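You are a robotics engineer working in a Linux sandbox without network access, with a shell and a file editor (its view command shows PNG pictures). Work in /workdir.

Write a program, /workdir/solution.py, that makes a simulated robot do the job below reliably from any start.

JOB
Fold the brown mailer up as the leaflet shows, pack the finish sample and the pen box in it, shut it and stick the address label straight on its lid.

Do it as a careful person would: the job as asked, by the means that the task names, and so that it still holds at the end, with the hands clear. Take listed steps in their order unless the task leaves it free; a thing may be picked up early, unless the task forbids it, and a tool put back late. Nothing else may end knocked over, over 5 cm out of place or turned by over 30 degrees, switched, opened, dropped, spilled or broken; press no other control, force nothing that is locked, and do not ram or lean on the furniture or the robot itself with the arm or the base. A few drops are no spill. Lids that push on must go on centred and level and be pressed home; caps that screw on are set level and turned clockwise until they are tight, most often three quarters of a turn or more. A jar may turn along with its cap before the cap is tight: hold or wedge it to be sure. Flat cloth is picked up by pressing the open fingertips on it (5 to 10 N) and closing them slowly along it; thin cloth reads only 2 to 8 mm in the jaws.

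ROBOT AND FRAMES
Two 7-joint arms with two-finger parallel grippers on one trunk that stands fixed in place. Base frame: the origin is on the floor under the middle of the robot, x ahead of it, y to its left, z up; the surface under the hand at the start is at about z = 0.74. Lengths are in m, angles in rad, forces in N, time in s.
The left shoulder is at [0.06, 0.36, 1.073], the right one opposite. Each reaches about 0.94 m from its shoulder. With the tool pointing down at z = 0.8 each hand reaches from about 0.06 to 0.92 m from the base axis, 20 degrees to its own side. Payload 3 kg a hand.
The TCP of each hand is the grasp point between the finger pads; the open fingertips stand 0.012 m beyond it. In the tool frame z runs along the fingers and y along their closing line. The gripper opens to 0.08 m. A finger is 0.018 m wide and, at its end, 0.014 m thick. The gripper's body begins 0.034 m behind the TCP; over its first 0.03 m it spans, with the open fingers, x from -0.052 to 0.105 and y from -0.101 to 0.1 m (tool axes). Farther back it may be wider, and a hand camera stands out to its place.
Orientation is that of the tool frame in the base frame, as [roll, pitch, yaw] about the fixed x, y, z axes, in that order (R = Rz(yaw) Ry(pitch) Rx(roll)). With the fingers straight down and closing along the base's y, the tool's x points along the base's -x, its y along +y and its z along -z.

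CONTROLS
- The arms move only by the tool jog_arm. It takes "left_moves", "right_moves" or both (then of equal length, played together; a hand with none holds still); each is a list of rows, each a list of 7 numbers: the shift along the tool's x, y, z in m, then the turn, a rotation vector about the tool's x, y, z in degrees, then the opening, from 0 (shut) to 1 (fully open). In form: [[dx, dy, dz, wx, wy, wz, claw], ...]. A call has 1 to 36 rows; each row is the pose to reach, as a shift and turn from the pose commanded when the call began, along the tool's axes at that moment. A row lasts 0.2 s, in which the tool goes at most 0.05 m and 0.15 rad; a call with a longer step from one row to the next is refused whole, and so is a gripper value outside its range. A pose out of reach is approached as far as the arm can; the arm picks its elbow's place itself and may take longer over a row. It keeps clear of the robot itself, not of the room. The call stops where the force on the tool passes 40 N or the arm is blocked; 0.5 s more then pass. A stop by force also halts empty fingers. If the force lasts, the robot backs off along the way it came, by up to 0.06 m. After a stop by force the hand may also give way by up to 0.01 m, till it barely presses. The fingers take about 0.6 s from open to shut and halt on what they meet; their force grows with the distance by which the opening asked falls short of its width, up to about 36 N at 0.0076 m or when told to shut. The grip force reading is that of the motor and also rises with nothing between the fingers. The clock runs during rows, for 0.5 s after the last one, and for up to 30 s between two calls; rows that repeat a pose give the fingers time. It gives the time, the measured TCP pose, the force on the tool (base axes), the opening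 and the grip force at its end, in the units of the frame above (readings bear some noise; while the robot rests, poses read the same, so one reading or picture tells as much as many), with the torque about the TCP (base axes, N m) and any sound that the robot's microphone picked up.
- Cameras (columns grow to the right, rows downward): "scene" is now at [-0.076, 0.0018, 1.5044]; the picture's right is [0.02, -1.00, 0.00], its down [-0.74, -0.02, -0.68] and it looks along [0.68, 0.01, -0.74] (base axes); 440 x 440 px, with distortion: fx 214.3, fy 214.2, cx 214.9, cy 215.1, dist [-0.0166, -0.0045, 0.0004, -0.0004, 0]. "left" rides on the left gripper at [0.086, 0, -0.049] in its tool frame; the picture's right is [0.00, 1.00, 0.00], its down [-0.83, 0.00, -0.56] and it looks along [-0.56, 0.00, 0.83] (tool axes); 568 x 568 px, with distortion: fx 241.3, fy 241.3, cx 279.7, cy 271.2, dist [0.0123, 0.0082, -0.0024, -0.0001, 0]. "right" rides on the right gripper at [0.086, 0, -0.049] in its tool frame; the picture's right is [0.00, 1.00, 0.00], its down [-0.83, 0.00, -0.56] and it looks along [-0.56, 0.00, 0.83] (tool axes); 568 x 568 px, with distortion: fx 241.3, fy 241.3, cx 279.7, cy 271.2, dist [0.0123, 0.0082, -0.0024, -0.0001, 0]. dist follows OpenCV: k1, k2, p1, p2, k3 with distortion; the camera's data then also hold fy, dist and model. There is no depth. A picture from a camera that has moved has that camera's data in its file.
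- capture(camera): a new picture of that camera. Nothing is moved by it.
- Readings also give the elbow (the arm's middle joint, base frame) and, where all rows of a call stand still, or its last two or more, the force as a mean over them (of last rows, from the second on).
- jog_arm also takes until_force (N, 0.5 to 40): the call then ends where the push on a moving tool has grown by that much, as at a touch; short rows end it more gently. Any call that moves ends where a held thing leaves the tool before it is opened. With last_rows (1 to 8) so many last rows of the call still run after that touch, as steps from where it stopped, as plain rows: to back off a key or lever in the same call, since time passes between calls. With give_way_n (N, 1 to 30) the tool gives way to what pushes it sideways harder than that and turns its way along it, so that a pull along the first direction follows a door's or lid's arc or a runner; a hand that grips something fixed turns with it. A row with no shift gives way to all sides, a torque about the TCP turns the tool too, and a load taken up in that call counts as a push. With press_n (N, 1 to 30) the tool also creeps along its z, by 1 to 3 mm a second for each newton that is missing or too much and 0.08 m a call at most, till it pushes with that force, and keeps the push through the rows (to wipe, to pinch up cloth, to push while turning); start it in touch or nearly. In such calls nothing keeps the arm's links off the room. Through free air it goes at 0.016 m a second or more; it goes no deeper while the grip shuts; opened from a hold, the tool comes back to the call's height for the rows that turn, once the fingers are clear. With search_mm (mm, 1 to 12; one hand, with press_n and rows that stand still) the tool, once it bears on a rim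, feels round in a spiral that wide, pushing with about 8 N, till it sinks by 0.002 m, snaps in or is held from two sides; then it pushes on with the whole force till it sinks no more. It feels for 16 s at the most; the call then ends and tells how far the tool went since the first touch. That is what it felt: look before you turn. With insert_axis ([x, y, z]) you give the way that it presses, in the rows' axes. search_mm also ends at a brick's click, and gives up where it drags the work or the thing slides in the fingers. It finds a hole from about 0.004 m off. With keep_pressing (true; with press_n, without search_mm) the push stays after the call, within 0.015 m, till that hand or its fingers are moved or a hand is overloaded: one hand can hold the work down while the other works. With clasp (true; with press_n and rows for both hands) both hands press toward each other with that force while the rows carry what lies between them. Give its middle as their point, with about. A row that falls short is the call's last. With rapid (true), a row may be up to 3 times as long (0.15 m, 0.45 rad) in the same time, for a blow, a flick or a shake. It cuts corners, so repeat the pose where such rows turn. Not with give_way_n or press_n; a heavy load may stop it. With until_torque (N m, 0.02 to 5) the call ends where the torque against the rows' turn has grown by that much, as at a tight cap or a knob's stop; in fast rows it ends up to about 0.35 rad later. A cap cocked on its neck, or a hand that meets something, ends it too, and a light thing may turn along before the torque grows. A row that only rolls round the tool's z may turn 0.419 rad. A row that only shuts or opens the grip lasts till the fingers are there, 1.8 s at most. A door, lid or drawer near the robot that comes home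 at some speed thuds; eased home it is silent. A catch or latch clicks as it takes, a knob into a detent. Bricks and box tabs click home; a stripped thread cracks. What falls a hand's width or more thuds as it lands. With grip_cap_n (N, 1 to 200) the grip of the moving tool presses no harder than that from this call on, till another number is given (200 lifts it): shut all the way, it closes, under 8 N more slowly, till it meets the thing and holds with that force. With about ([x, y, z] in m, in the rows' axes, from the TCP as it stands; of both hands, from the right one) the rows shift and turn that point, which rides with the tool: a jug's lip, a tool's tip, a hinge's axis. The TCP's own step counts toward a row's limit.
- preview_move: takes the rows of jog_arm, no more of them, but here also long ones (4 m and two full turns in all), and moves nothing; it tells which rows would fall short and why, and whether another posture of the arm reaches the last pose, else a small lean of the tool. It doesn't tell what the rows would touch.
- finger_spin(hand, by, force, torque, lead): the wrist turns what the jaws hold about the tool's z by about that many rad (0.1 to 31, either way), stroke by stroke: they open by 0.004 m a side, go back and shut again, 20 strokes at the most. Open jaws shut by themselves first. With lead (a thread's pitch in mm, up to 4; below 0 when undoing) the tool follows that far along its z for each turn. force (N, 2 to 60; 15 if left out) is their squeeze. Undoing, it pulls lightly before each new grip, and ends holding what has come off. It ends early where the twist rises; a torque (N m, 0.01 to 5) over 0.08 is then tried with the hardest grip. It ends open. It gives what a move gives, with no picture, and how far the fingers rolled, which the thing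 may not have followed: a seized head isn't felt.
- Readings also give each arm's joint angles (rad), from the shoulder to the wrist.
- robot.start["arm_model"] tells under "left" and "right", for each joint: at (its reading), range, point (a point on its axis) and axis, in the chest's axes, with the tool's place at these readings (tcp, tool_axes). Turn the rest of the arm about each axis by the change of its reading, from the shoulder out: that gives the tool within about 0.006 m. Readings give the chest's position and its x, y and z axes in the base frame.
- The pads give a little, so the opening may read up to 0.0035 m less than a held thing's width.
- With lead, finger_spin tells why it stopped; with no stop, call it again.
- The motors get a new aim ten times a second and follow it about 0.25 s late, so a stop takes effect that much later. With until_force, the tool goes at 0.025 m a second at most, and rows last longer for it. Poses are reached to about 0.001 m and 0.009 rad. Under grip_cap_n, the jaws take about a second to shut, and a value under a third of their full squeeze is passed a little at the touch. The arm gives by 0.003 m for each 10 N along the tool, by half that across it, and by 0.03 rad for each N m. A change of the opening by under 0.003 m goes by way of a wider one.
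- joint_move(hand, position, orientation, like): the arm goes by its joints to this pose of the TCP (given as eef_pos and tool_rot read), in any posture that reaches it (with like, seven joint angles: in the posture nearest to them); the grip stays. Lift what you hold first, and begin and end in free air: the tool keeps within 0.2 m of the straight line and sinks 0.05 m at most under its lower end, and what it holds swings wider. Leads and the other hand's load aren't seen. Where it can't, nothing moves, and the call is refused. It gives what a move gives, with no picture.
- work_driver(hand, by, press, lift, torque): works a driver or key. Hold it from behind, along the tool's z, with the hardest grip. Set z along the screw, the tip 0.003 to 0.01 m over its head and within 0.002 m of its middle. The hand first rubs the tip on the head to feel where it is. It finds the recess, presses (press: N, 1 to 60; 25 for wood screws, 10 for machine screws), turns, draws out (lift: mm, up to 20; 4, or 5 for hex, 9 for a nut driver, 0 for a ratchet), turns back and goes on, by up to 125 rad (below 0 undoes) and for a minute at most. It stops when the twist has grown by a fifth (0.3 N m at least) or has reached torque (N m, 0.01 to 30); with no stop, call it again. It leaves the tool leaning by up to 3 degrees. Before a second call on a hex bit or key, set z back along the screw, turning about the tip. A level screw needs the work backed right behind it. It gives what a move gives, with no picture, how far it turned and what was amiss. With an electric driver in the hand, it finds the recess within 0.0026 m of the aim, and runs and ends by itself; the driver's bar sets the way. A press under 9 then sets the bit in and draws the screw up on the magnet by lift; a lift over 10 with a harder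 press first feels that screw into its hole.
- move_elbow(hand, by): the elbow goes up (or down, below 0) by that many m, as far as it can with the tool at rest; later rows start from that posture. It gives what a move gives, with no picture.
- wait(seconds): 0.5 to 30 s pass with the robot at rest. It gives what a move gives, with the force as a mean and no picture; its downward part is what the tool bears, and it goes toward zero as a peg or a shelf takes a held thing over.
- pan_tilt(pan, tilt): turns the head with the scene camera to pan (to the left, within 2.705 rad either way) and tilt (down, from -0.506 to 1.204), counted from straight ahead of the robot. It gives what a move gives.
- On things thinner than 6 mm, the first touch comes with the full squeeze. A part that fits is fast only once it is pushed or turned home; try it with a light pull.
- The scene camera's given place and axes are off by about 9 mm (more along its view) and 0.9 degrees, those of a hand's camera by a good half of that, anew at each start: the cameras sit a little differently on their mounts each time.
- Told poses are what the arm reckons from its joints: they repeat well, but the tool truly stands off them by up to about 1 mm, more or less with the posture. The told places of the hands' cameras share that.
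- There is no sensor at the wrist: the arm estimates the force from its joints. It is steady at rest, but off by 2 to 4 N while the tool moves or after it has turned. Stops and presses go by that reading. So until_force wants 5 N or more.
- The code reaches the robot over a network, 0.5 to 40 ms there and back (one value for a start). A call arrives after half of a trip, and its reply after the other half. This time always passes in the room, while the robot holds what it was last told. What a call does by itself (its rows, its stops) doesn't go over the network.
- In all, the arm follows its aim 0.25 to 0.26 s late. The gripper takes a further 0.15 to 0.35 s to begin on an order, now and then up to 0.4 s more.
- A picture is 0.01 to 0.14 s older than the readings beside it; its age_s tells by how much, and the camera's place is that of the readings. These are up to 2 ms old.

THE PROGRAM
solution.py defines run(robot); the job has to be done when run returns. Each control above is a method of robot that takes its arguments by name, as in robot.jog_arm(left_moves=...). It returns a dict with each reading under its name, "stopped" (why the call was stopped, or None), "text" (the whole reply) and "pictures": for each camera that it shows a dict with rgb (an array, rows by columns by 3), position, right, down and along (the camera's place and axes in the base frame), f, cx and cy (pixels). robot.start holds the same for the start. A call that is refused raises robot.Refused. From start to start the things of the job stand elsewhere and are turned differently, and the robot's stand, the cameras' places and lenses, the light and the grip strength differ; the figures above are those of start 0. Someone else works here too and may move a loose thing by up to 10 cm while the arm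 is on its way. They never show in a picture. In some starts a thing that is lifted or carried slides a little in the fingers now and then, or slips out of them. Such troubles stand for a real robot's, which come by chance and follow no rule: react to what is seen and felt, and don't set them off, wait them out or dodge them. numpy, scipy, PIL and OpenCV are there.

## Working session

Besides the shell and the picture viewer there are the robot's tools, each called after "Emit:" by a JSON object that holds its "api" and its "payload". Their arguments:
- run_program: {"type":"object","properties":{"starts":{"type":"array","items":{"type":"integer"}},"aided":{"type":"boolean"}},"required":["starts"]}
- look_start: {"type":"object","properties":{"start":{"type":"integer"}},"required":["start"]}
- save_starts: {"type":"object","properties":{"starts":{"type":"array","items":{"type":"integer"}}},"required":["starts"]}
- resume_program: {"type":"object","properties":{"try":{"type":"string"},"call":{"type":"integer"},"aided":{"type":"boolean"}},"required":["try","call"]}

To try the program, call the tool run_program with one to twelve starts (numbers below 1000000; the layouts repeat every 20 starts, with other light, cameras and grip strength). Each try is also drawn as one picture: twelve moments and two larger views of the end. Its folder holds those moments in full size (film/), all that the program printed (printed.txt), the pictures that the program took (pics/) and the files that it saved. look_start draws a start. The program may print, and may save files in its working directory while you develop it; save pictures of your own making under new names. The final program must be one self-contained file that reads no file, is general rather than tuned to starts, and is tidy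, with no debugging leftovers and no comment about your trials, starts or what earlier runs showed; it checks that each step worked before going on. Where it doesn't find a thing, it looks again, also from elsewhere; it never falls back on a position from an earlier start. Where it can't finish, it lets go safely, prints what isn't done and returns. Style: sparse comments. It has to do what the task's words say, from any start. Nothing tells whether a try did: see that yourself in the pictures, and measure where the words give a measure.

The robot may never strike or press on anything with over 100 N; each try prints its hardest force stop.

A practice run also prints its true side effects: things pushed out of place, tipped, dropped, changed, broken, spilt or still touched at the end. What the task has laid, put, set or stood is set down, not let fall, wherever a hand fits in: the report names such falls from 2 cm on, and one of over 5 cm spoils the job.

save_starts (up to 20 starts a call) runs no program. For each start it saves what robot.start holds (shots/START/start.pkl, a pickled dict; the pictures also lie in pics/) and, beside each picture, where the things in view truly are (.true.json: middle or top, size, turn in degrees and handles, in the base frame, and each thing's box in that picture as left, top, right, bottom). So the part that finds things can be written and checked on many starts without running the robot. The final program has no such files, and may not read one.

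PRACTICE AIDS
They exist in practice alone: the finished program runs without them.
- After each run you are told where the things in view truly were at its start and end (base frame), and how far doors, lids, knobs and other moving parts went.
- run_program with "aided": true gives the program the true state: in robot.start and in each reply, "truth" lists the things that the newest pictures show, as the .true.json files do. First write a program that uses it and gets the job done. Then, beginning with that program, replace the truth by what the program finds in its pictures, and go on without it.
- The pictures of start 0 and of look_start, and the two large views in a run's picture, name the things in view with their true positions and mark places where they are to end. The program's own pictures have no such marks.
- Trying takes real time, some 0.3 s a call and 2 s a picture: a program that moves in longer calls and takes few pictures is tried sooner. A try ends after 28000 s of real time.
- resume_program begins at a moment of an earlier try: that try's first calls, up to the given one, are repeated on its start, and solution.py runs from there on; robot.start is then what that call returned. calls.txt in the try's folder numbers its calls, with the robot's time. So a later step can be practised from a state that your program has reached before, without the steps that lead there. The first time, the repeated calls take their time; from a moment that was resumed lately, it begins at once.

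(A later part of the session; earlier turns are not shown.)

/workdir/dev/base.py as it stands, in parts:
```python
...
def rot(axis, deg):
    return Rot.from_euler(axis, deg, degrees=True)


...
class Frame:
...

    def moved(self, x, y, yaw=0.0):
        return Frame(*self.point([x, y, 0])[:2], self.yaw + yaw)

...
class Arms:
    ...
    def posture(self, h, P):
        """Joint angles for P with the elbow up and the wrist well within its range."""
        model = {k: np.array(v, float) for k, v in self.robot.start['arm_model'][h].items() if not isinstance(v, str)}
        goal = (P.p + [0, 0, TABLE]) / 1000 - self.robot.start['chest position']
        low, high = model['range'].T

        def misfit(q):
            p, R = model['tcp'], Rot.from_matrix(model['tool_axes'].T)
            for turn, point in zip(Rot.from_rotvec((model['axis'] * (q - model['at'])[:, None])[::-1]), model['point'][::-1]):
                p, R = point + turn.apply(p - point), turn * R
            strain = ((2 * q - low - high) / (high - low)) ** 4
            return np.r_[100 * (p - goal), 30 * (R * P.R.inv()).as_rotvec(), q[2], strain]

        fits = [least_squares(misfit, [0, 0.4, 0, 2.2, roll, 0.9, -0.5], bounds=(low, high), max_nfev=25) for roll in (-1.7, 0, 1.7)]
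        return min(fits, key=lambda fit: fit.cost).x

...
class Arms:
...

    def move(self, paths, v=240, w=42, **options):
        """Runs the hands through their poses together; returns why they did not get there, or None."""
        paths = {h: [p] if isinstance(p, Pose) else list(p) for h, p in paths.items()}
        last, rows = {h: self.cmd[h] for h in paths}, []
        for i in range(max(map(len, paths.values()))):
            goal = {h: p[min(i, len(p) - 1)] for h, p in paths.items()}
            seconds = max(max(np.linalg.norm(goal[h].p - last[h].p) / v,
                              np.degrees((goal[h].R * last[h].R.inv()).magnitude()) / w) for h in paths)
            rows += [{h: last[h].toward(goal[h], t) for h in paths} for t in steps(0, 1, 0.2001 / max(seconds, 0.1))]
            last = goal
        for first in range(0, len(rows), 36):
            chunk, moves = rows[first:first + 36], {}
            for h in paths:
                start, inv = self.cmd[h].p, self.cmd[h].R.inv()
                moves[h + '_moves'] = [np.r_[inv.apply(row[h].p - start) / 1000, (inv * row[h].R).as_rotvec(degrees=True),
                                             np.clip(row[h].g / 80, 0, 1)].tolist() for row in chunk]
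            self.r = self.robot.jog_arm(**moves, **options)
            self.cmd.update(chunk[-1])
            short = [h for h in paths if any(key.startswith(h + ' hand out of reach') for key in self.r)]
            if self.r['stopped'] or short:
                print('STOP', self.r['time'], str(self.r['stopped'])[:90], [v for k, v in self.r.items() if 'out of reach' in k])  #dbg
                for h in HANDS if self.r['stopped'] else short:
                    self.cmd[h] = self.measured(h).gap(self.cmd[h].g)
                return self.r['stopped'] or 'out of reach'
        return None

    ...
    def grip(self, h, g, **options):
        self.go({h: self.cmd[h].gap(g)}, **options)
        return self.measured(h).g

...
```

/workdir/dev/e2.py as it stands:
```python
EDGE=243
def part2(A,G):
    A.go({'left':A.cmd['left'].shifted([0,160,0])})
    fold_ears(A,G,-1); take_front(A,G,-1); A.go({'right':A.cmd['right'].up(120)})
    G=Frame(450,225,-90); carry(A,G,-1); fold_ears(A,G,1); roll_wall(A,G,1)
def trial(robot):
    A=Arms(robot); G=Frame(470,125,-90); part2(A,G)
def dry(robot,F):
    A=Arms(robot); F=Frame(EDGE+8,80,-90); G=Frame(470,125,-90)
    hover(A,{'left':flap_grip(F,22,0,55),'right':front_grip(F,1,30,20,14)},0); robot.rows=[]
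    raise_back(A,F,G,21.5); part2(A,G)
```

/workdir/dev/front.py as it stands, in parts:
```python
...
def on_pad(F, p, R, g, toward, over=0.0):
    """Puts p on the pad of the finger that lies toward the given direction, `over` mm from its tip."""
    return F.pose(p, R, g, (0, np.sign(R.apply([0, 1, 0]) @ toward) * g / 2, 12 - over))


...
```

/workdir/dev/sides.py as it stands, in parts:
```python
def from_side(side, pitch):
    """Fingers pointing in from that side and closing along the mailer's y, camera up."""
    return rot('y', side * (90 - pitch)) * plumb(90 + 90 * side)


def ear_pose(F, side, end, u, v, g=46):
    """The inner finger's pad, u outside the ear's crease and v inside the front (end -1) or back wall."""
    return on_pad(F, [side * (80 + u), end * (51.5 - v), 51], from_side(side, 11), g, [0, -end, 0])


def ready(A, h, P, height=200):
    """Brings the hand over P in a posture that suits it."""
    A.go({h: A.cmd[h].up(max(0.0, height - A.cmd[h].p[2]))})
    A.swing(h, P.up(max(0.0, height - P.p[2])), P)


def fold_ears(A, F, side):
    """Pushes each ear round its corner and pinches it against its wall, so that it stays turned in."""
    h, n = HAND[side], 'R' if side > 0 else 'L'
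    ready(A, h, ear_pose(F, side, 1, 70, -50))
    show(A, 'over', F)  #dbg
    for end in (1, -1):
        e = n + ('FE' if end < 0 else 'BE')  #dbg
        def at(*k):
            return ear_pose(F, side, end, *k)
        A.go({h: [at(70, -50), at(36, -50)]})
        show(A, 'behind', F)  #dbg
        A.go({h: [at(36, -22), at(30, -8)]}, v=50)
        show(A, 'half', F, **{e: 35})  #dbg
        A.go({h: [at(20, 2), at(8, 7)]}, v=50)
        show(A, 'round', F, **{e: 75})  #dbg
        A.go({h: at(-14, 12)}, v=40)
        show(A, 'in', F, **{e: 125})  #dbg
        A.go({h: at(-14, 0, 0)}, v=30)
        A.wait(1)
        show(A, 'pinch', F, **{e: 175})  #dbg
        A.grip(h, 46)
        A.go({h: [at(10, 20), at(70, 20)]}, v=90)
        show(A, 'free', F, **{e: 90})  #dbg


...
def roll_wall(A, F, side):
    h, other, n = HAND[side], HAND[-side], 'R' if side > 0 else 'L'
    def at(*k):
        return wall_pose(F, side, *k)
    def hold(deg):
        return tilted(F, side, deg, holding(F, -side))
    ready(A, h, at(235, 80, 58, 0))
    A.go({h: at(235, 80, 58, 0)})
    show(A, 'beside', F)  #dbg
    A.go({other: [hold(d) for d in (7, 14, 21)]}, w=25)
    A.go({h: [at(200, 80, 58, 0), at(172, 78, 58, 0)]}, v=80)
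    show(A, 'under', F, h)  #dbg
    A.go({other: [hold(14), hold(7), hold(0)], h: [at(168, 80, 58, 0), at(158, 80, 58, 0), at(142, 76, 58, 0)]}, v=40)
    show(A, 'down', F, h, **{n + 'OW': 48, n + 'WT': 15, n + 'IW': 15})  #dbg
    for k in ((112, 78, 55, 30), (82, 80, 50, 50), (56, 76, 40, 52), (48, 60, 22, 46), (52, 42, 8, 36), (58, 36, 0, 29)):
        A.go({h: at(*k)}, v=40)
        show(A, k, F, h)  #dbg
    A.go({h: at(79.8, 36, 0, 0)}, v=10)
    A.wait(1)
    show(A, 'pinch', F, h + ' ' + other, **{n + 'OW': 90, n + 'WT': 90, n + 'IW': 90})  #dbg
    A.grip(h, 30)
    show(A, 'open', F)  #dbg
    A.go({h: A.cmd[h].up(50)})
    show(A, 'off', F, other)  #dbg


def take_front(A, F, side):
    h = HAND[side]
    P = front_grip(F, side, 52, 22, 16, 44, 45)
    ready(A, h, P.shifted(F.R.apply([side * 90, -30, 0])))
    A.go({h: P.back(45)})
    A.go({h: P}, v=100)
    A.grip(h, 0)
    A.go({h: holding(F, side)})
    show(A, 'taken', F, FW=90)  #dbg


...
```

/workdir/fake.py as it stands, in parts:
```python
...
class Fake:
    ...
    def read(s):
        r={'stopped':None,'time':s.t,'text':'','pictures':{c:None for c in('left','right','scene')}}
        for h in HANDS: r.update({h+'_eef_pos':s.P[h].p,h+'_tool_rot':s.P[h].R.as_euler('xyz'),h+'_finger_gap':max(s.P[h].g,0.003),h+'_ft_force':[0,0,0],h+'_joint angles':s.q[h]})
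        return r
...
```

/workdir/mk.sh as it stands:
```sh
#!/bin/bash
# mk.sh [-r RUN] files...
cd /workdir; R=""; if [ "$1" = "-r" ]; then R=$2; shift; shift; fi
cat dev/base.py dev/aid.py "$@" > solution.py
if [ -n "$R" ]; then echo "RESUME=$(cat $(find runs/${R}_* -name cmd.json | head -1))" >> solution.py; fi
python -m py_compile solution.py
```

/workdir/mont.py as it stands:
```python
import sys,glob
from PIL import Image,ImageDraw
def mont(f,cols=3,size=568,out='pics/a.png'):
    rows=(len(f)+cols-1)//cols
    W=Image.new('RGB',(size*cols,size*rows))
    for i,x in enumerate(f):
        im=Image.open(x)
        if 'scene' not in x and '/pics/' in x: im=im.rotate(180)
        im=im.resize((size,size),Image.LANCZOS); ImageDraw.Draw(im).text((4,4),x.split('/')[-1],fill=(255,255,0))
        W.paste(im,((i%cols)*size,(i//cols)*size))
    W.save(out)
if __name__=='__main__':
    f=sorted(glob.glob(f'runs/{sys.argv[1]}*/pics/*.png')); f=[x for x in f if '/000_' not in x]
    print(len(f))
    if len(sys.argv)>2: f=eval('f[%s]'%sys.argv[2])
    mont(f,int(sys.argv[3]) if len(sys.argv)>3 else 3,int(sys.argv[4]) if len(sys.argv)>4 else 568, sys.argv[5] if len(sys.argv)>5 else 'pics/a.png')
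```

```bash
cd /workdir; python - <<'E'
s=open('dev/base.py').read()
a=s.rindex('    def moved'); b=s.rindex('    def move(')
s=s[:a]+s[b:]
s=s.replace(" if not isinstance(v, str)}","}")
open('dev/base.py','w').write(s)
E
grep -n "def \|^class" dev/base.py | tr '\n' ' ' | cut -c1-1500; ./mk.sh -r 034 dev/front.py dev/sides.py dev/e2.py; time python fake.py 0 0 0 -v -q | cut -c1-200 | grep -E "^(over|taken|carried|beside|under|down|pinch)"
```

```text
11:class Failed(Exception): 17:def rot(axis, deg): 21:def cs(deg): 25:def wrap(deg, period=360): 29:def steps(a, b, step): 33:def plumb(camera): 38:class Pose: 39:    def __init__(self, p, R, g=0.0): 42:    def shifted(self, d): 45:    def up(self, h): 48:    def back(self, d): 51:    def gap(self, g): 54:    def toward(self, other, t): 59:class Frame: 62:    def __init__(self, x, y, yaw): 65:    def point(self, p): 68:    def local(self, p): 71:    def pose(self, p, R, g=0.0, at=(0, 0, 12)): 76:    def moved(self, x, y, yaw=0.0): 79:    def toward(self, other, t): 86:class Arms: 87:    def __init__(self, robot): 91:    def measured(self, h): 95:    def force(self, h): 98:    def wait(self, seconds): 101:    def posture(self, h, P): 107:        def misfit(q): 117:    def swing(self, h, P, work=None): 126:    def move(self, paths, v=240, w=42, **options): 152:    def go(self, paths, v=240, w=42, **options): 157:    def grip(self, h, g, **options): 161:    def look(self, camera): 
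over t=35 n=20 [-0.23  0.46 -0.01  2.08  1.27  1.55  0.59] [ 0.03  0.64  0.46  2.34 -0.53  0.15 -0.65]
pinch t=42 n=2 l.tip-/BW=-6@1 l.fin-/LLW=1@1 l.fin-/BW=3@1 l.fin-/LBE=3@1 l.body/LLW=6@1 [-0.16  0.68  0.09  2.21  1.42  1.35  0.27] [ 0.03  0.64  0.46  2.34 -0.53  0.15 -0.65]
pinch t=52 n=2 l.tip+/FW=-3@1 l.fin+/LFE=3@1 l.fin+/FW=3@1 [-0.19  0.57  0.1   2.49  1.44  1.34  0.09] [ 0.03  0.64  0.46  2.34 -0.53  0.15 -0.65]
taken t=62 n=28 left near j4 l.fin+/FW=0@27 [-1.45 -0.53  2.03  2.66  1.77  0.71 -2.56] [ 0.03  0.64  0.46  2.34 -0.53  0.15 -0.65]
carried t=65 n=10 l.tip+/FW=-8@9 l.fin+/FW=0@9 [-1.53 -0.55  1.87  2.78  1.72  0.83 -2.78] [-0.35  0.37  0.91  2.43 -0.28  0.38 -0.81]
over t=69 n=17 l.tip+/FW=-8@0 l.fin+/FW=0@0 [-1.53 -0.55  1.87  2.78  1.72  0.83 -2.78] [0.43 0.5  0.04 2.   1.83 1.13 0.62]
pinch t=76 n=2 l.tip+/FW=-8@0 r.tip+/BW=-6@1 l.fin+/FW=0@0 r.body/RFE=0@1 r.fin+/RLW=1@1 r.fin+/BW=3@1 [-1.53 -0.55  1.87  2.78  1.72  0.83 -2.78] [0.45 0.84 0.23 1.89 2.02 1.01 0.31]
pinch t=86 n=2 l.tip+/FW=-8@0 l.fin+/FW=0@0 [-1.53 -0.55  1.87  2.78  1.72  0.83 -2.78] [0.35 0.77 0.43 2.13 2.17 0.97 0.07]
beside t=94 n=22 l.tip+/FW=-8@0 l.fin+/FW=0@0 [-1.53 -0.55  1.87  2.78  1.72  0.83 -2.78] [ 0.52  0.38  0.01  2.41  1.87  0.86 -1.17]
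under t=97 n=11 l.tip+/FW=-8@0 l.tip+/LFE=-6@5 l.fin+/FW=1@0 l.fin+/LFE=3@2 [-1.92 -0.56  1.91  2.76  1.65  1.25 -3.  ] [ 0.59  0.45  0.08  2.29  1.95  0.78 -1.14]
down t=99 n=6 l.tip+/FW=-8@5 l.fin+/FW=0@5 l.fin+/LFE=3@1 [-1.49 -0.62  1.84  2.79  1.74  0.89 -2.77] [ 0.61  0.49  0.11  2.22  1.98  0.74 -1.13]
pinch t=107 n=4 l.tip+/FW=-8@0 l.fore/r.j6=-2@0 r.fin-/RWT=0@3 l.fin+/FW=0@0 r.fin+/RIW=3@3 r.fin-/ROW=3@3 [-1.49 -0.62  1.84  2.79  1.74  0.89 -2.77] [ 1.35  0.74 -0.44  1.85  0.49  0.66  0.61]
real	0m2.278s
user	0m2.412s
sys	0m0.063s
```

```bash
cd /workdir; sed -i 's/ready(A, h, P.shifted(F.R.apply(\[side \* 90, -30, 0\])))/ready(A, h, P.back(90), 130)/' dev/sides.py; ./mk.sh -r 034 dev/front.py dev/sides.py dev/e2.py
```

```text
(no output)
```

Emit:
{"api": "resume_program", "payload": {"try": "034_start16", "call": 67, "aided": true}}

```text
start 16: the program ran to its end; ended at 186 s after 40 calls; force stops 0; side effects: parcel front is still touched; picture: runs/035_start16/film.png
truly, at the start (base frame, m): brown mailer middle [0.455, 0.114, 0.741], turned -66.0 degrees; finish sample middle [0.369, 0.372, 0.748], turned 56.0 degrees; brown mailer inside top [0.458, 0.116, 0.743], turned -66.0 degrees; pen box middle [0.522, 0.359, 0.748], turned -124.0 degrees; address label middle [0.426, -0.245, 0.815], turned -100.0 degrees; leaflet middle [0.815, 0.008, 0.873], turned -94.0 degrees; brown mailer left lid wing middle [0.563, 0.265, 0.741], turned to 0.0 degrees (shut 90.0, open 0.0); brown mailer left back ear middle [0.485, 0.24, 0.741], turned to 0.0 degrees (shut 90.0, open 0.0); brown mailer right inner wall middle [0.528, -0.048, 0.741], turned to -0.0 degrees (shut 90.0, open 0.0); brown mailer left inner wall middle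 [0.382, 0.276, 0.741], turned to -0.0 degrees (shut 90.0, open 0.0); brown mailer right back ear middle [0.569, 0.053, 0.741], turned to 0.0 degrees (shut 90.0, open 0.0); brown mailer right wall top middle [0.514, -0.019, 0.741], turned to -0.0 degrees (shut 90.0, open 0.0); brown mailer right lid wing middle [0.64, 0.094, 0.741], turned to 0.0 degrees (shut 90.0, open 0.0); brown mailer left wall top middle [0.395, 0.247, 0.741], turned to -0.0 degrees (shut 90.0, open 0.0); brown mailer right outer wall middle [0.501, 0.011, 0.741], turned to -0.0 degrees (shut 90.0, open 0.0); brown mailer left outer wall middle [0.408, 0.217, 0.741], turned to -0.0 degrees (shut 90.0, open 0.0)
truly, at the end (base frame, m): brown mailer middle [0.451, 0.224, 0.742], turned -90.0 degrees; brown mailer inside top [0.455, 0.224, 0.743], turned -90.0 degrees; pen box middle [0.68, 0.401, 0.748], turned -124.0 degrees; address label middle [0.426, -0.245, 0.815], turned -100.0 degrees; brown mailer left front ear middle [0.419, 0.301, 0.773], turned to 96.1 degrees (shut 90.0, open 0.0); brown mailer front wall middle [0.396, 0.224, 0.771], turned to 82.8 degrees (shut 90.0, open 0.0); brown mailer right wall top middle [0.452, 0.078, 0.742], turned to -0.3 degrees (shut 90.0, open 0.0); brown mailer right back ear middle [0.487, 0.146, 0.773], turned to 96.5 degrees (shut 90.0, open 0.0); brown mailer right lid wing middle [0.519, 0.13, 0.849], turned to 0.5 degrees (shut 90.0, open 0.0); brown mailer right inner wall middle [0.452, 0.046, 0.742], turned to 0.3 degrees (shut 90.0, open 0.0); brown mailer right outer wall middle [0.451, 0.111, 0.742], turned to 0.2 degrees (shut 90.0, open 0.0); brown mailer left outer wall middle [0.451, 0.337, 0.742], turned to 0.1 degrees (shut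 90.0, open 0.0); brown mailer right front ear middle [0.397, 0.121, 0.77], turned to 0.0 degrees (shut 90.0, open 0.0); brown mailer left wall top middle [0.451, 0.37, 0.742], turned to 1.2 degrees (shut 90.0, open 0.0); brown mailer left back ear middle [0.508, 0.326, 0.769], turned to 1.2 degrees (shut 90.0, open 0.0); brown mailer back wall middle [0.509, 0.224, 0.771], turned to 79.1 degrees (shut 90.0, open 0.0)
truly, parts that move: brown mailer left lid wing turns from 90 (shut) to 0 (open) degrees: 0 at the start, -5.4 to 1.7 on the way, -0.9 at the end; brown mailer left back ear turns from 90 (shut) to 0 (open) degrees: 0 at the start, -1.4 to 7.5 on the way, 1.2 at the end; brown mailer right inner wall turns from 90 (shut) to 0 (open) degrees: -0 at the start, -0 to 2.8 on the way, 0.3 at the end; brown mailer left inner wall turns from 90 (shut) to 0 (open) degrees: -0 at the start, -0 to 1.2 on the way, 1.2 at the end; brown mailer right back ear turns from 90 (shut) to 0 (open) degrees: 0 at the start, -9.6 to 172 on the way, 96.5 at the end; brown mailer right wall top turns from 90 (shut) to 0 (open) degrees: -0 at the start, -0.5 to 1.5 on the way, -0.3 at the end; brown mailer right lid wing turns from 90 (shut) to 0 (open) degrees: 0 at the start, 0 to 0.7 on the way, 0.5 at the end; brown mailer left wall top turns from 90 (shut) to 0 (open) degrees: -0 at the start, -0 to 1.3 on the way, 1.2 at the end
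over t=133 M(0 -1 2) 1/0 BW=79 FW=71 L=7 l(-3 -5 5|50.2) r(-1 -3 20|57.8) q[-0.0,0.5,-0.2,2.1,1.3,1.6,0.6] [-0.1,0.7,0.6,2.3,-0.8,0.2,-0.5]
behind t=134 M(0 -1 2) 1/0  l(-2 -7 4|46.2) r(-1 -2 18|57.8)
half t=136 M(0 -1 2) 1/0 BW=92 LBE=7 l(-3 -3 3|46.2) r(-2 -2 18|57.8)
round t=137 M(0 -1 2) 1/0 BW=116 LBE=5 l(-5 -3 3|45.9) r(-1 -2 20|57.8)
in t=138 M(0 -1 3) 1/1 BW=127 LBE=5 LLW=-4 LOW=-3 l(-6 -4 6|46.2) r(-1 -3 20|57.8)
pinch t=141 M(0 -3 5) 1/2 LBE=8 LLW=2 RBE=-2 ROW=2 l(-2 -2 4|0.0) r(0 -3 20|57.8)
free t=144 M(0 -7 2) 3/0 LBE=1 LLW=-1 LOW=0 ROW=0 l(-1 -5 3|46.5) r(0 -2 20|57.8)
behind t=145 M(0 -7 2) 2/0  l(-2 -6 3|46.5) r(0 -3 20|57.8)
half t=147 M(0 -6 2) 2/0 FW=87 LFE=35 l(-1 -8 3|46.5) r(-1 -3 20|57.8)
round t=148 M(0 -6 2) 2/0 LFE=78 l(-1 -8 2|46.5) r(-1 -3 19|57.8)
in t=149 M(0 -6 2) 2/0 FW=77 LFE=115 l(-4 -6 3|46.5) r(-1 -3 18|57.8)
pinch t=152 M(0 0 2) 1/0 FW=90 LFE=172 l(-5 -10 5|4.0) r(-1 -1 19|57.8)
free t=155 M(0 0 2) 1/0 LFE=96 l(-1 -5 3|45.2) r(0 -1 20|57.8)
taken t=167 M(0 0 2) 1/0 BW=80 FW=84 l(-1 -8 0|2.6) r(0 1 19|57.8) q[0.4,0.2,0.1,2.6,1.6,0.3,-2.7] [-0.1,0.7,0.6,2.3,-0.8,0.2,-0.4]
carried t=170 M(1 1 2) 0/0 BW=78 l(-2 -2 1|2.6) r(1 -1 -1|57.8) q[0.3,0.1,-0.0,2.8,1.5,0.3,-2.8] [-0.5,0.5,1.0,2.4,-0.5,0.4,-0.6]
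over t=175 M(1 1 2) 0/0  l(0 -3 1|2.6) r(-2 -2 -9|57.8) q[0.3,0.1,-0.0,2.8,1.5,0.3,-2.8] [0.2,0.5,0.3,2.0,1.8,1.0,0.6]
behind t=176 M(2 1 2) 0/0  l(-2 -2 0|2.6) r(-1 -2 -9|45.5)
half t=178 M(1 0 2) 0/0 RBE=10 l(-2 -2 -1|2.6) r(0 -1 -9|45.5)
round t=179 M(0 1 2) 1/0 BW=91 RBE=73 l(-3 -2 0|2.6) r(2 -3 -7|45.5)
in t=180 M(1 1 2) 1/1 BW=83 RBE=129 l(-3 -4 1|2.6) r(1 -3 -7|45.5)
pinch t=183 M(1 1 2) 0/0 BW=90 RBE=172 l(-2 -5 1|2.6) r(1 -2 -6|4.0)
STOP 186.2 stopped in row 6 (right hand): the arm was blocked; the commanded pose is now the measured []
FAILED a move was cut short: stopped in row 6 (right hand): the arm was block
```

```bash
cd /workdir; python - <<'E'
from mont import *
import glob
f=sorted(glob.glob('runs/035*/pics/*.png')); f=[x for x in f if '/000_' not in x]
a=Image.open(f[-3]).crop((120,90,400,320)).resize((730,600),Image.LANCZOS)
b=Image.open('runs/035_start16/film.png'); print(b.size)
b=b.crop((0,b.size[1]*3//5,b.size[0],b.size[1])); b=b.resize((int(b.size[0]*600/b.size[1]),600))
W=Image.new('RGB',(730+b.size[0],600)); W.paste(a,(0,0)); W.paste(b,(730,0)); W.save('pics/a.png'); print(W.size)
E
```

```text
(1280, 1000)
(2650, 600)
```

View /workdir/pics/a.png

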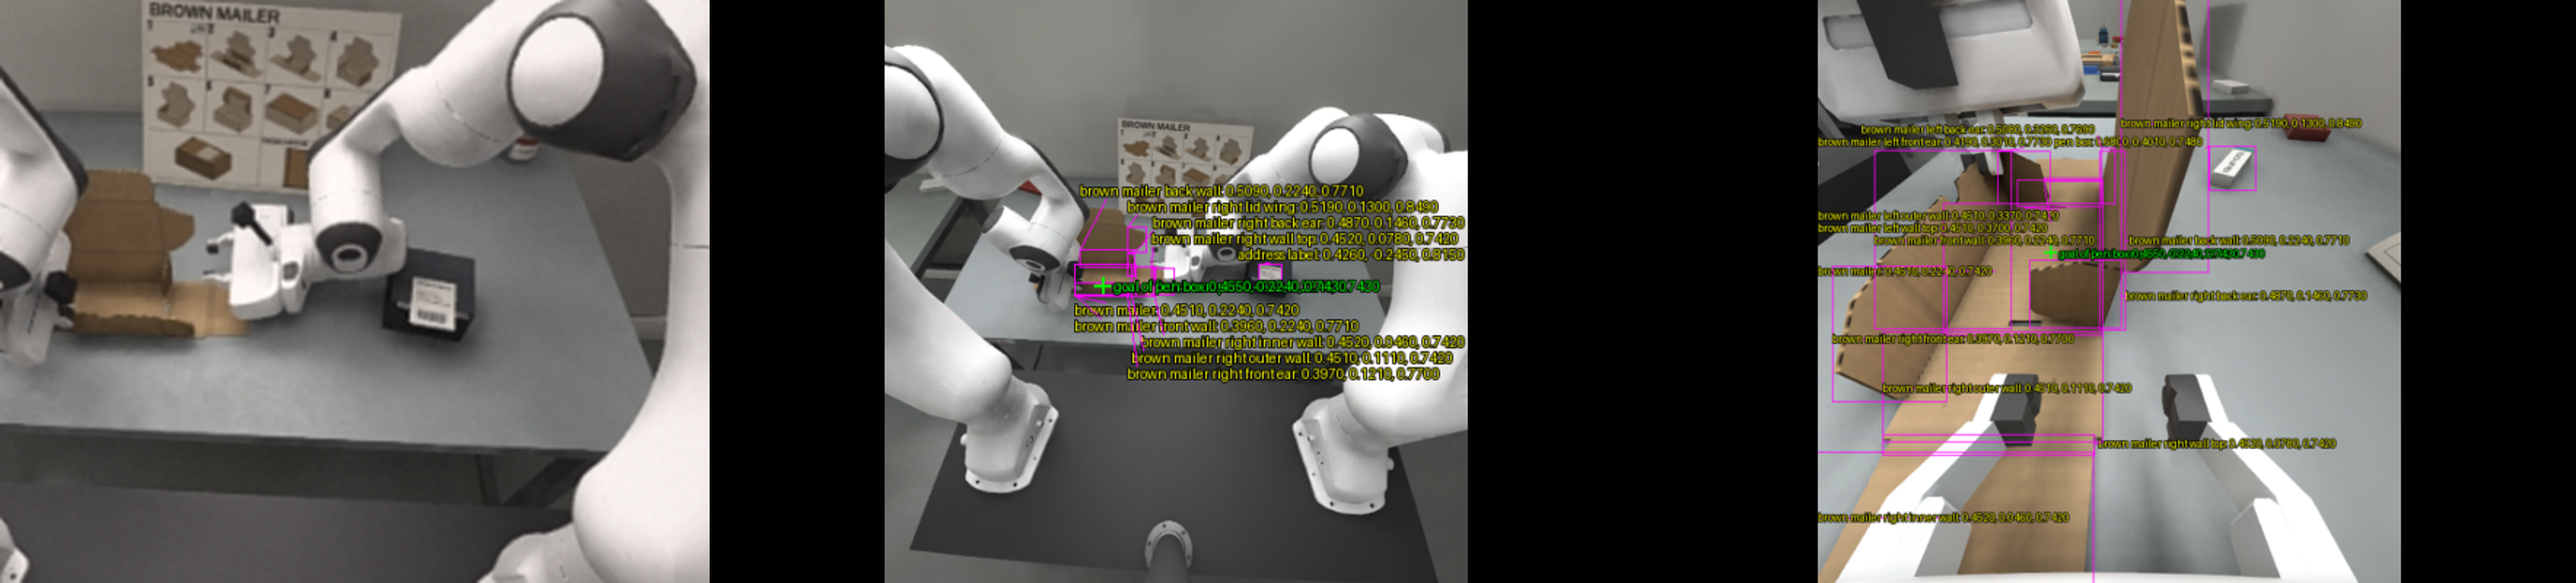

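```bash
cd /workdir; python - <<'E'
s=open('dev/sides.py').read()
s=s.replace("def ear_pose(F, side, end, u, v, g=46):","def ear_pose(F, side, end, u, v, pitch=35, g=50):")
s=s.replace("end * (51.5 - v), 51], from_side(side, 11)","end * (51.5 - v), 63.5 - 1.12 * pitch], from_side(side, pitch)")
s=s.replace("[at(70, -50), at(36, -50)]","[at(70, -45), at(40, -45)]").replace("[at(36, -22), at(30, -8)]","[at(40, -18), at(33, -4)]")
s=s.replace("[at(20, 2), at(8, 7)]","[at(22, 5, 28), at(8, 8, 15)]").replace("at(-14, 12)","at(-14, 12, 11)").replace("at(-14, 0, 0)","at(-14, 0, 11, 0)")
s=s.replace("A.grip(h, 46)","A.grip(h, 50)").replace("[at(10, 20), at(70, 20)]","[at(10, 20, 18), at(70, 20)]")
open('dev/sides.py','w').write(s)
E
sed -i 's/; robot.rows=\[\]/; robot.rows=[]; robot.extra={"feeder":(.469,-.252,-100),"leaflet":(.815,.008,-94)}/' dev/e2.py; ./mk.sh -r 034 dev/front.py dev/sides.py dev/e2.py; python fake.py 0 0 0 | grep -E "feeder|leaflet|table|UNRE"; cat runs/035*/printed.txt | head -0
```

```text
(48, 54, 17, 1) t=11 n=10 l.pilot/leaflet=-3@9 l.body/leaflet=0@9
relaxed t=11 n=1 l.pilot/leaflet=-3@0 l.body/leaflet=0@0
held t=16 n=15 l.pilot/leaflet=-3@0 l.body/leaflet=0@0
b100 t=18 n=9 l.pilot/leaflet=-3@0 l.body/leaflet=4@0
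beside t=94 n=22 l.tip+/FW=-8@0 l.fin+/FW=0@0 r.pilot/feeder=6@21
under t=97 n=11 l.tip+/FW=-8@0 l.tip+/LFE=-6@5 l.fin+/FW=1@0 l.fin+/LFE=3@2 r.pilot/feeder=6@0
```

Emit:
{"api": "resume_program", "payload": {"try": "034_start16", "call": 67, "aided": true}}

```text
start 16: the program ran to its end; ended at 144 s after 13 calls; force stops 0; side effects: parcel left back ear is still touched; parcel right inner is still touched; parcel left side is still touched; parcel left inner is still touched; picture: runs/036_start16/film.png
truly, at the start (base frame, m): brown mailer middle [0.455, 0.114, 0.741], turned -66.0 degrees; finish sample middle [0.369, 0.372, 0.748], turned 56.0 degrees; brown mailer inside top [0.458, 0.116, 0.743], turned -66.0 degrees; pen box middle [0.522, 0.359, 0.748], turned -124.0 degrees; address label middle [0.426, -0.245, 0.815], turned -100.0 degrees; leaflet middle [0.815, 0.008, 0.873], turned -94.0 degrees; brown mailer left lid wing middle [0.563, 0.265, 0.741], turned to 0.0 degrees (shut 90.0, open 0.0); brown mailer left back ear middle [0.485, 0.24, 0.741], turned to 0.0 degrees (shut 90.0, open 0.0); brown mailer right inner wall middle [0.528, -0.048, 0.741], turned to -0.0 degrees (shut 90.0, open 0.0); brown mailer left inner wall middle [0.382, 0.276, 0.741], turned to -0.0 degrees (shut 90.0, open 0.0); brown mailer right back ear middle [0.569, 0.053, 0.741], turned to 0.0 degrees (shut 90.0, open 0.0); brown mailer right wall top middle [0.514, -0.019, 0.741], turned to -0.0 degrees (shut 90.0, open 0.0); brown mailer right lid wing middle [0.64, 0.094, 0.741], turned to 0.0 degrees (shut 90.0, open 0.0); brown mailer left wall top middle [0.395, 0.247, 0.741], turned to -0.0 degrees (shut 90.0, open 0.0);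 brown mailer right outer wall middle [0.501, 0.011, 0.741], turned to -0.0 degrees (shut 90.0, open 0.0); brown mailer left outer wall middle [0.408, 0.217, 0.741], turned to -0.0 degrees (shut 90.0, open 0.0)
truly, at the end (base frame, m): brown mailer middle [0.462, 0.124, 0.754], turned -87.0 degrees; brown mailer inside top [0.466, 0.124, 0.756], turned -87.0 degrees; pen box middle [0.68, 0.401, 0.748], turned -124.0 degrees; address label middle [0.426, -0.245, 0.815], turned -100.0 degrees; brown mailer right inner wall middle [0.471, -0.053, 0.741], turned to 1.5 degrees (shut 90.0, open 0.0); brown mailer left back ear middle [0.497, 0.193, 0.794], turned to 114.0 degrees (shut 90.0, open 0.0); brown mailer right wall top middle [0.469, -0.021, 0.742], turned to 2.1 degrees (shut 90.0, open 0.0); brown mailer right outer wall middle [0.467, 0.012, 0.743], turned to 2.5 degrees (shut 90.0, open 0.0); brown mailer left outer wall middle [0.456, 0.236, 0.767], turned to 1.8 degrees (shut 90.0, open 0.0); brown mailer left lid wing middle [0.534, 0.21, 0.87], turned to -1.3 degrees (shut 90.0, open 0.0); brown mailer back wall middle [0.521, 0.124, 0.783], turned to 74.2 degrees (shut 90.0, open 0.0); brown mailer right front ear middle [0.406, 0.017, 0.77], turned to 0.1 degrees (shut 90.0, open 0.0); brown mailer right back ear middle [0.527, 0.023, 0.77], turned to -1.3 degrees (shut 90.0, open 0.0); brown mailer left wall top middle [0.454, 0.269, 0.772], turned to -1.8 degrees (shut 90.0, open 0.0); brown mailer lid middle [0.538, 0.117, 0.86], turned to 5.7 degrees (shut 90.0, open 0.0); brown mailer left inner wall middle [0.452, 0.301, 0.774], turned to -1.7 degrees (shut 90.0, open 0.0)
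truly, parts that move: brown mailer left lid wing turns from 90 (shut) to 0 (open) degrees: 0 at the start, -1.3 to 0.4 on the way, -1.3 at the end; brown mailer left back ear turns from 90 (shut) to 0 (open) degrees: 0 at the start, -1.4 to 172 on the way, 114 at the end; brown mailer right inner wall turns from 90 (shut) to 0 (open) degrees: -0 at the start, -0 to 2 on the way, 1.5 at the end; brown mailer left inner wall turns from 90 (shut) to 0 (open) degrees: -0 at the start, -1.7 to 0.5 on the way, -1.7 at the end; brown mailer right back ear turns from 90 (shut) to 0 (open) degrees: 0 at the start, -1.3 to 0 on the way, -1.3 at the end; brown mailer right wall top turns from 90 (shut) to 0 (open) degrees: -0 at the start, -0.4 to 2.6 on the way, 2.1 at the end; brown mailer right lid wing turns from 90 (shut) to 0 (open) degrees: 0 at the start, 0 to 0.7 on the way, 0.7 at the end; brown mailer left wall top turns from 90 (shut) to 0 (open) degrees: -0 at the start, -2.5 to 0.7 on the way, -1.8 at the end
over t=134 M(0 -1 2) 1/0 BW=79 FW=71 L=7 l(-3 -7 4|50.2) r(-1 -2 19|57.8) q[0.1,0.3,-0.3,2.1,1.1,1.2,0.7] [-0.1,0.7,0.6,2.3,-0.8,0.2,-0.5]
behind t=135 M(0 -1 2) 1/0  l(-2 -6 4|50.2) r(-1 -3 21|57.8)
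half t=137 M(0 -1 2) 1/0 BW=92 LBE=18 l(-5 -5 3|50.2) r(-1 -2 20|57.8)
round t=138 M(0 -1 14) 1/6 BW=87 LBE=69 RIW=2 ROW=2 RWT=2 l(-3 -5 4|50.2) r(0 -3 21|57.8)
in t=139 M(0 -1 17) 1/7 BW=78 LBE=129 LOW=-2 l(-4 -4 4|50.2) r(0 -3 20|57.8)
pinch t=142 M(1 -8 14) 3/6 BW=70 LBE=172 LOW=2 LWT=-2 l(-6 -4 6|9.6) r(1 -3 21|57.8)
STOP 144.2 None ["row 1 (row 1: the arm can't take that pose from this posture; short by 0.0 m and 0.07 rad)"]
FAILED a move was cut short: out of reach
```

```bash
cd /workdir; python - <<'E'
s=open('dev/sides.py').read()
a=s.index('def ear_pose'); b=s.index('def ready')
s=s[:a]+'''def ear_pose(F, side, end, u, v, g=72, roll=0):
    """The inner finger's pad, u outside the ear's crease and v inside the front (end -1) or back wall."""
    R = rot('x', -end * roll) * from_side(side, 37)
    return on_pad(F, [side * (80 + u), end * (51.5 - v), 23], R, g, [0, -end, 0])


'''+s[b:]
s=s.replace("[at(70, -45), at(40, -45)]","[at(70, -38), at(43, -38)]").replace("[at(40, -18), at(33, -4)]","[at(43, -16), at(39, -2)]")
s=s.replace("[at(22, 5, 28), at(8, 8, 15)]","[at(28, 9), at(12, 14)]").replace("at(-14, 12, 11)","at(-13, 16)").replace("at(-14, 0, 11, 0)","at(-13, -2, 0, 10)")
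s=s.replace("A.grip(h, 50)","A.grip(h, 40)").replace("[at(10, 20, 18), at(70, 20)]","[at(14, 14), at(70, 14)]")
open('dev/sides.py','w').write(s)
s=open('dev/base.py').read()
s=s.replace("if 'out of reach' in k])  #dbg","if 'out of reach' in k], [self.r[h + '_joint angles'] for h in short])  #dbg")
open('dev/base.py','w').write(s)
E
sed -i 's/Frame(450,225,-90)/Frame(450,205,-90)/' dev/e2.py; sed -i 's/at(235, 80, 58, 0)/at(215, 84, 58, 0)/g' dev/sides.py; ./mk.sh -r 034 dev/front.py dev/sides.py dev/e2.py; python fake.py 0 0 0 | cut -c1-150| grep -E "feeder|table|UNRE|pinch"
```

```text
pinch t=42 n=3 l.cam/LLW=-6@0 l.tip-/BW=-5@2 l.cam/L=-5@2 l.stalk/LLW=-1@0 l.fin-/BW=0@2 l.body/LLW=2@0
pinch t=53 n=3 l.tip+/FW=-8@2 l.fin+/FW=-0@2 l.fin+/LFE=-0@2
pinch t=77 n=3 l.tip+/FW=-8@0 r.cam/RLW=-6@0 r.tip+/BW=-5@2 r.cam/L=-5@2 r.stalk/RLW=-1@0 l.fin+/FW=0@0
pinch t=87 n=3 l.tip+/FW=-8@0 r.tip+/FW=-7@2 l.fin+/FW=0@0 r.fin+/RFE=1@2 r.fin+/FW=1@2
pinch t=108 n=4 l.tip+/FW=-8@0 l.fin+/FW=0@0 l.j6/r.j6=1@0 r.fin+/RIW=3@3 r.fin-/ROW=3@3 r.fin+/RWT=5@3
```

Emit:
{"api": "resume_program", "payload": {"try": "034_start16", "call": 67, "aided": true}}

```text
start 16: the program ran to its end; ended at 224 s after 72 calls; force stops 0; side effects: parcel front is still touched; picture: runs/037_start16/film.png
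truly, at the start (base frame, m): brown mailer middle [0.455, 0.114, 0.741], turned -66.0 degrees; finish sample middle [0.369, 0.372, 0.748], turned 56.0 degrees; brown mailer inside top [0.458, 0.116, 0.743], turned -66.0 degrees; pen box middle [0.522, 0.359, 0.748], turned -124.0 degrees; address label middle [0.426, -0.245, 0.815], turned -100.0 degrees; leaflet middle [0.815, 0.008, 0.873], turned -94.0 degrees; brown mailer left lid wing middle [0.563, 0.265, 0.741], turned to 0.0 degrees (shut 90.0, open 0.0); brown mailer left back ear middle [0.485, 0.24, 0.741], turned to 0.0 degrees (shut 90.0, open 0.0); brown mailer right inner wall middle [0.528, -0.048, 0.741], turned to -0.0 degrees (shut 90.0, open 0.0); brown mailer left inner wall middle [0.382, 0.276, 0.741], turned to -0.0 degrees (shut 90.0, open 0.0); brown mailer right back ear middle [0.569, 0.053, 0.741], turned to 0.0 degrees (shut 90.0, open 0.0); brown mailer right wall top middle [0.514, -0.019, 0.741], turned to -0.0 degrees (shut 90.0, open 0.0); brown mailer right lid wing middle [0.64, 0.094, 0.741], turned to 0.0 degrees (shut 90.0, open 0.0); brown mailer left wall top middle [0.395, 0.247, 0.741], turned to -0.0 degrees (shut 90.0, open 0.0); brown mailer right outer wall middle [0.501, 0.011, 0.741], turned to -0.0 degrees (shut 90.0, open 0.0); brown mailer left outer wall middle [0.408, 0.217, 0.741], turned to -0.0 degrees (shut 90.0, open 0.0)
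truly, at the end (base frame, m): brown mailer middle [0.451, 0.205, 0.742], turned -90.0 degrees; brown mailer inside top [0.455, 0.205, 0.743], turned -90.0 degrees; brown mailer right inner wall middle [0.451, 0.108, 0.808], turned to 65.0 degrees (shut 90.0, open 0.0); brown mailer left front ear middle [0.418, 0.282, 0.772], turned to 98.0 degrees (shut 90.0, open 0.0); brown mailer front wall middle [0.396, 0.205, 0.771], turned to 83.5 degrees (shut 90.0, open 0.0); brown mailer right wall top middle [0.451, 0.084, 0.79], turned to 35.8 degrees (shut 90.0, open 0.0); brown mailer right front ear middle [0.419, 0.125, 0.772], turned to 89.9 degrees (shut 90.0, open 0.0); brown mailer right outer wall middle [0.451, 0.103, 0.764], turned to 50.2 degrees (shut 90.0, open 0.0); brown mailer right back ear middle [0.488, 0.124, 0.774], turned to 86.7 degrees (shut 90.0, open 0.0); brown mailer right lid wing middle [0.525, 0.112, 0.848], turned to 1.0 degrees (shut 90.0, open 0.0); brown mailer left outer wall middle [0.451, 0.318, 0.745], turned to 6.9 degrees (shut 90.0, open 0.0); brown mailer left back ear middle [0.488, 0.282, 0.774], turned to 96.1 degrees (shut 90.0, open 0.0); brown mailer lid middle [0.525, 0.205, 0.848], turned to 6.7 degrees (shut 90.0, open 0.0); brown mailer left wall top middle [0.451, 0.35, 0.749], turned to 0.7 degrees (shut 90.0, open 0.0); brown mailer back wall middle [0.51, 0.205, 0.77], turned to 74.9 degrees (shut 90.0, open 0.0); brown mailer left lid wing middle [0.525, 0.298, 0.848], turned to 0.7 degrees (shut 90.0, open 0.0)
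truly, parts that move: brown mailer left lid wing turns from 90 (shut) to 0 (open) degrees: 0 at the start, 0 to 0.8 on the way, 0.7 at the end; brown mailer left back ear turns from 90 (shut) to 0 (open) degrees: 0 at the start, -1.4 to 172 on the way, 96.1 at the end; brown mailer right inner wall turns from 90 (shut) to 0 (open) degrees: -0 at the start, -0 to 122.2 on the way, 65 at the end; brown mailer left inner wall turns from 90 (shut) to 0 (open) degrees: -0 at the start, -0 to 0.5 on the way, 0.5 at the end; brown mailer right back ear turns from 90 (shut) to 0 (open) degrees: 0 at the start, -0.9 to 172 on the way, 86.7 at the end; brown mailer right wall top turns from 90 (shut) to 0 (open) degrees: -0 at the start, -0.5 to 73.5 on the way, 35.8 at the end; brown mailer right lid wing turns from 90 (shut) to 0 (open) degrees: 0 at the start, 0 to 1.1 on the way, 1 at the end; brown mailer left wall top turns from 90 (shut) to 0 (open) degrees: -0 at the start, -0 to 0.7 on the way, 0.7 at the end
0 0 2) 1/0 FW=79 LFE=80 l(-5 -7 4|72.3) r(-2 -1 19|57.8)
in t=151 M(0 0 2) 1/0 FW=72 LFE=127 l(-3 -7 4|72.3) r(-2 -2 19|57.8)
pinch t=155 M(0 1 2) 0/0 FW=80 LFE=172 l(-7 -8 4|4.0) r(-2 -1 19|57.8)
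free t=158 M(0 1 2) 0/0 LFE=98 l(-1 -7 4|71.9) r(-1 -1 20|57.8)
taken t=170 M(0 1 2) 0/0 FW=83 l(0 -4 -1|2.6) r(-1 0 18|57.8) q[0.5,0.2,0.1,2.6,1.6,0.3,-2.7] [-0.1,0.7,0.6,2.3,-0.8,0.2,-0.5]
carried t=172 M(0 1 2) 0/0 BW=78 L=8 l(-1 -3 1|2.6) r(0 0 0|57.8) q[0.3,0.2,-0.0,2.8,1.6,0.3,-2.8] [-0.5,0.5,1.0,2.4,-0.5,0.4,-0.6]
over t=177 M(0 1 2) 0/0  l(-2 -2 0|2.6) r(0 -2 -9|57.8) q[0.3,0.2,-0.0,2.8,1.6,0.3,-2.8] [0.2,0.4,0.3,2.0,1.3,0.7,1.0]
behind t=178 M(0 1 2) 0/0 BW=76 l(0 -3 0|2.6) r(0 -2 -9|71.9)
half t=180 M(0 1 2) 0/0 BW=85 RBE=25 l(-1 -4 0|2.6) r(2 -1 -8|71.6)
round t=181 M(-1 2 2) 1/0 RBE=78 l(-2 -4 2|2.6) r(1 -3 -8|71.9)
in t=182 M(-1 2 2) 1/0 RBE=130 l(-1 -3 1|2.6) r(1 -1 -9|71.9)
pinch t=185 M(0 0 2) 0/0 BW=80 L=11 RBE=172 l(-2 -4 3|2.6) r(4 -1 -9|4.0)
free t=188 M(0 1 2) 0/0 RBE=96 l(-1 -3 2|2.6) r(-1 -1 -8|71.9)
behind t=190 M(0 1 2) 0/0  l(-2 -4 1|2.6) r(0 -2 -8|71.9)
half t=191 M(-1 3 2) 1/0 BW=78 RFE=19 l(-3 -1 0|2.6) r(1 -2 -8|71.9)
round t=193 M(0 1 2) 0/0 RFE=77 l(-3 -3 -1|2.6) r(1 -2 -9|71.9)
in t=194 M(0 1 2) 0/0 RFE=137 l(-1 -4 1|2.6) r(0 -1 -8|71.9)
pinch t=196 M(0 1 2) 0/0 BW=76 RFE=172 l(-1 -7 1|2.6) r(0 0 -8|4.3)
free t=200 M(0 2 2) 0/0 RFE=96 l(1 -4 1|2.6) r(0 -2 -8|72.3)
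beside t=205 M(0 2 2) 0/0  l(-1 -3 1|2.6) r(-1 -3 -5|0.0) q[0.3,0.2,-0.0,2.8,1.6,0.3,-2.8] [0.3,0.4,0.3,2.4,1.8,0.8,-1.2]
under t=209 M(-6 1 31) 0/21 LOW=21 ROW=3 l(-1 -2 3|2.6) r(0 -2 -7|0.0)
down t=211 M(0 1 2) 0/0 LOW=7 RIW=6 ROW=54 RWT=7 l(-3 -2 0|2.6) r(1 -3 -5|0.0)
(112, 78, 55, 30) t=212 M(0 1 2) 0/0 RIW=4 ROW=74 RWT=5 l(-1 -2 1|2.6) r(-1 -3 -6|30.0)
(82, 80, 50, 50) t=213 M(0 1 2) 0/0 RFE=102 RIW=7 ROW=92 RWT=9 l(-3 -3 2|2.6) r(0 -1 -5|49.8)
(56, 76, 40, 52) t=214 M(-1 1 2) 1/0 RBE=102 RFE=132 RIW=10 RWT=46 l(-3 -4 1|2.6) r(3 -2 -4|53.8)
(48, 60, 22, 46) t=216 M(0 1 1) 0/0 RBE=106 RFE=98 RIW=21 RWT=74 l(-1 -4 2|2.6) r(1 -1 -2|45.9)
(52, 42, 8, 36) t=217 M(1 1 1) 0/0 BW=74 RBE=88 RFE=94 RIW=67 ROW=87 RWT=65 l(-1 -3 2|2.6) r(0 -1 -2|36.0)
(58, 36, 0, 29) t=219 M(0 1 1) 0/0 RFE=92 RIW=84 RWT=61 l(-2 -3 1|2.6) r(1 -1 -2|29.4)
pinch t=222 M(0 1 2) 0/0 RBE=90 RFE=90 RIW=122 ROW=90 RWT=56 l(-2 -3 1|2.6) r(2 -1 -3|8.9)
open t=223 M(1 1 2) 0/0 RIW=109 RWT=46 l(0 -2 1|2.6) r(-1 0 -3|30.0)
off t=224 M(0 1 2) 0/0 L=7 RBE=87 RIW=65 ROW=50 RWT=36 l(-2 -3 1|2.6) r(0 0 -6|29.7)
```

```bash
cd /workdir; head -8 runs/037*/printed.txt | cut -c1-70; grep -E " 2(0[0-9]|1[0-9])\." runs/037*/calls.txt | tr '\n' ';'; python mont.py 037 -11: 6 300
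```

```text
over t=133 M(0 -1 2) 1/0 BW=79 FW=71 L=7 l(-3 -7 4|50.2) r(-1 -3 20|57
behind t=135 M(0 -1 2) 1/0  l(-2 -6 4|72.3) r(-1 -2 20|57.8)
half t=137 M(0 -1 2) 1/0 BW=88 LBE=21 l(-5 -5 3|71.9) r(-1 -2 20|57.8)
round t=138 M(0 -1 2) 1/0 BW=85 LBE=78 l(-3 -6 5|72.3) r(-2 -2 19|57.8
in t=139 M(0 -1 2) 1/0 BW=82 LBE=138 l(-3 -7 4|72.3) r(-1 -2 19|57.8)
pinch t=142 M(0 0 2) 1/0 BW=80 LBE=172 L=11 l(-1 -3 3|4.0) r(-1 -2 20|
free t=145 M(0 0 2) 1/0 LBE=96 l(-1 -7 3|72.3) r(-1 -2 20|57.8)
behind t=147 M(0 0 2) 1/0  l(-2 -8 2|72.3) r(-2 -2 19|57.8)
113 200.8 s jog_arm;114 203.7 s joint_move;115 205.3 s jog_arm;116 207.8 s jog_arm;117 208.9 s jog_arm;118 208.9 s capture;119 210.6 s jog_arm;120 210.6 s capture;121 212.2 s jog_arm;122 212.2 s capture;123 213.3 s jog_arm;124 213.3 s capture;125 214.5 s jog_arm;126 214.5 s capture;127 216.5 s jog_arm;128 216.5 s capture;129 217.4 s jog_arm;130 217.4 s capture;131 218.7 s jog_arm;132 218.7 s capture;12
```

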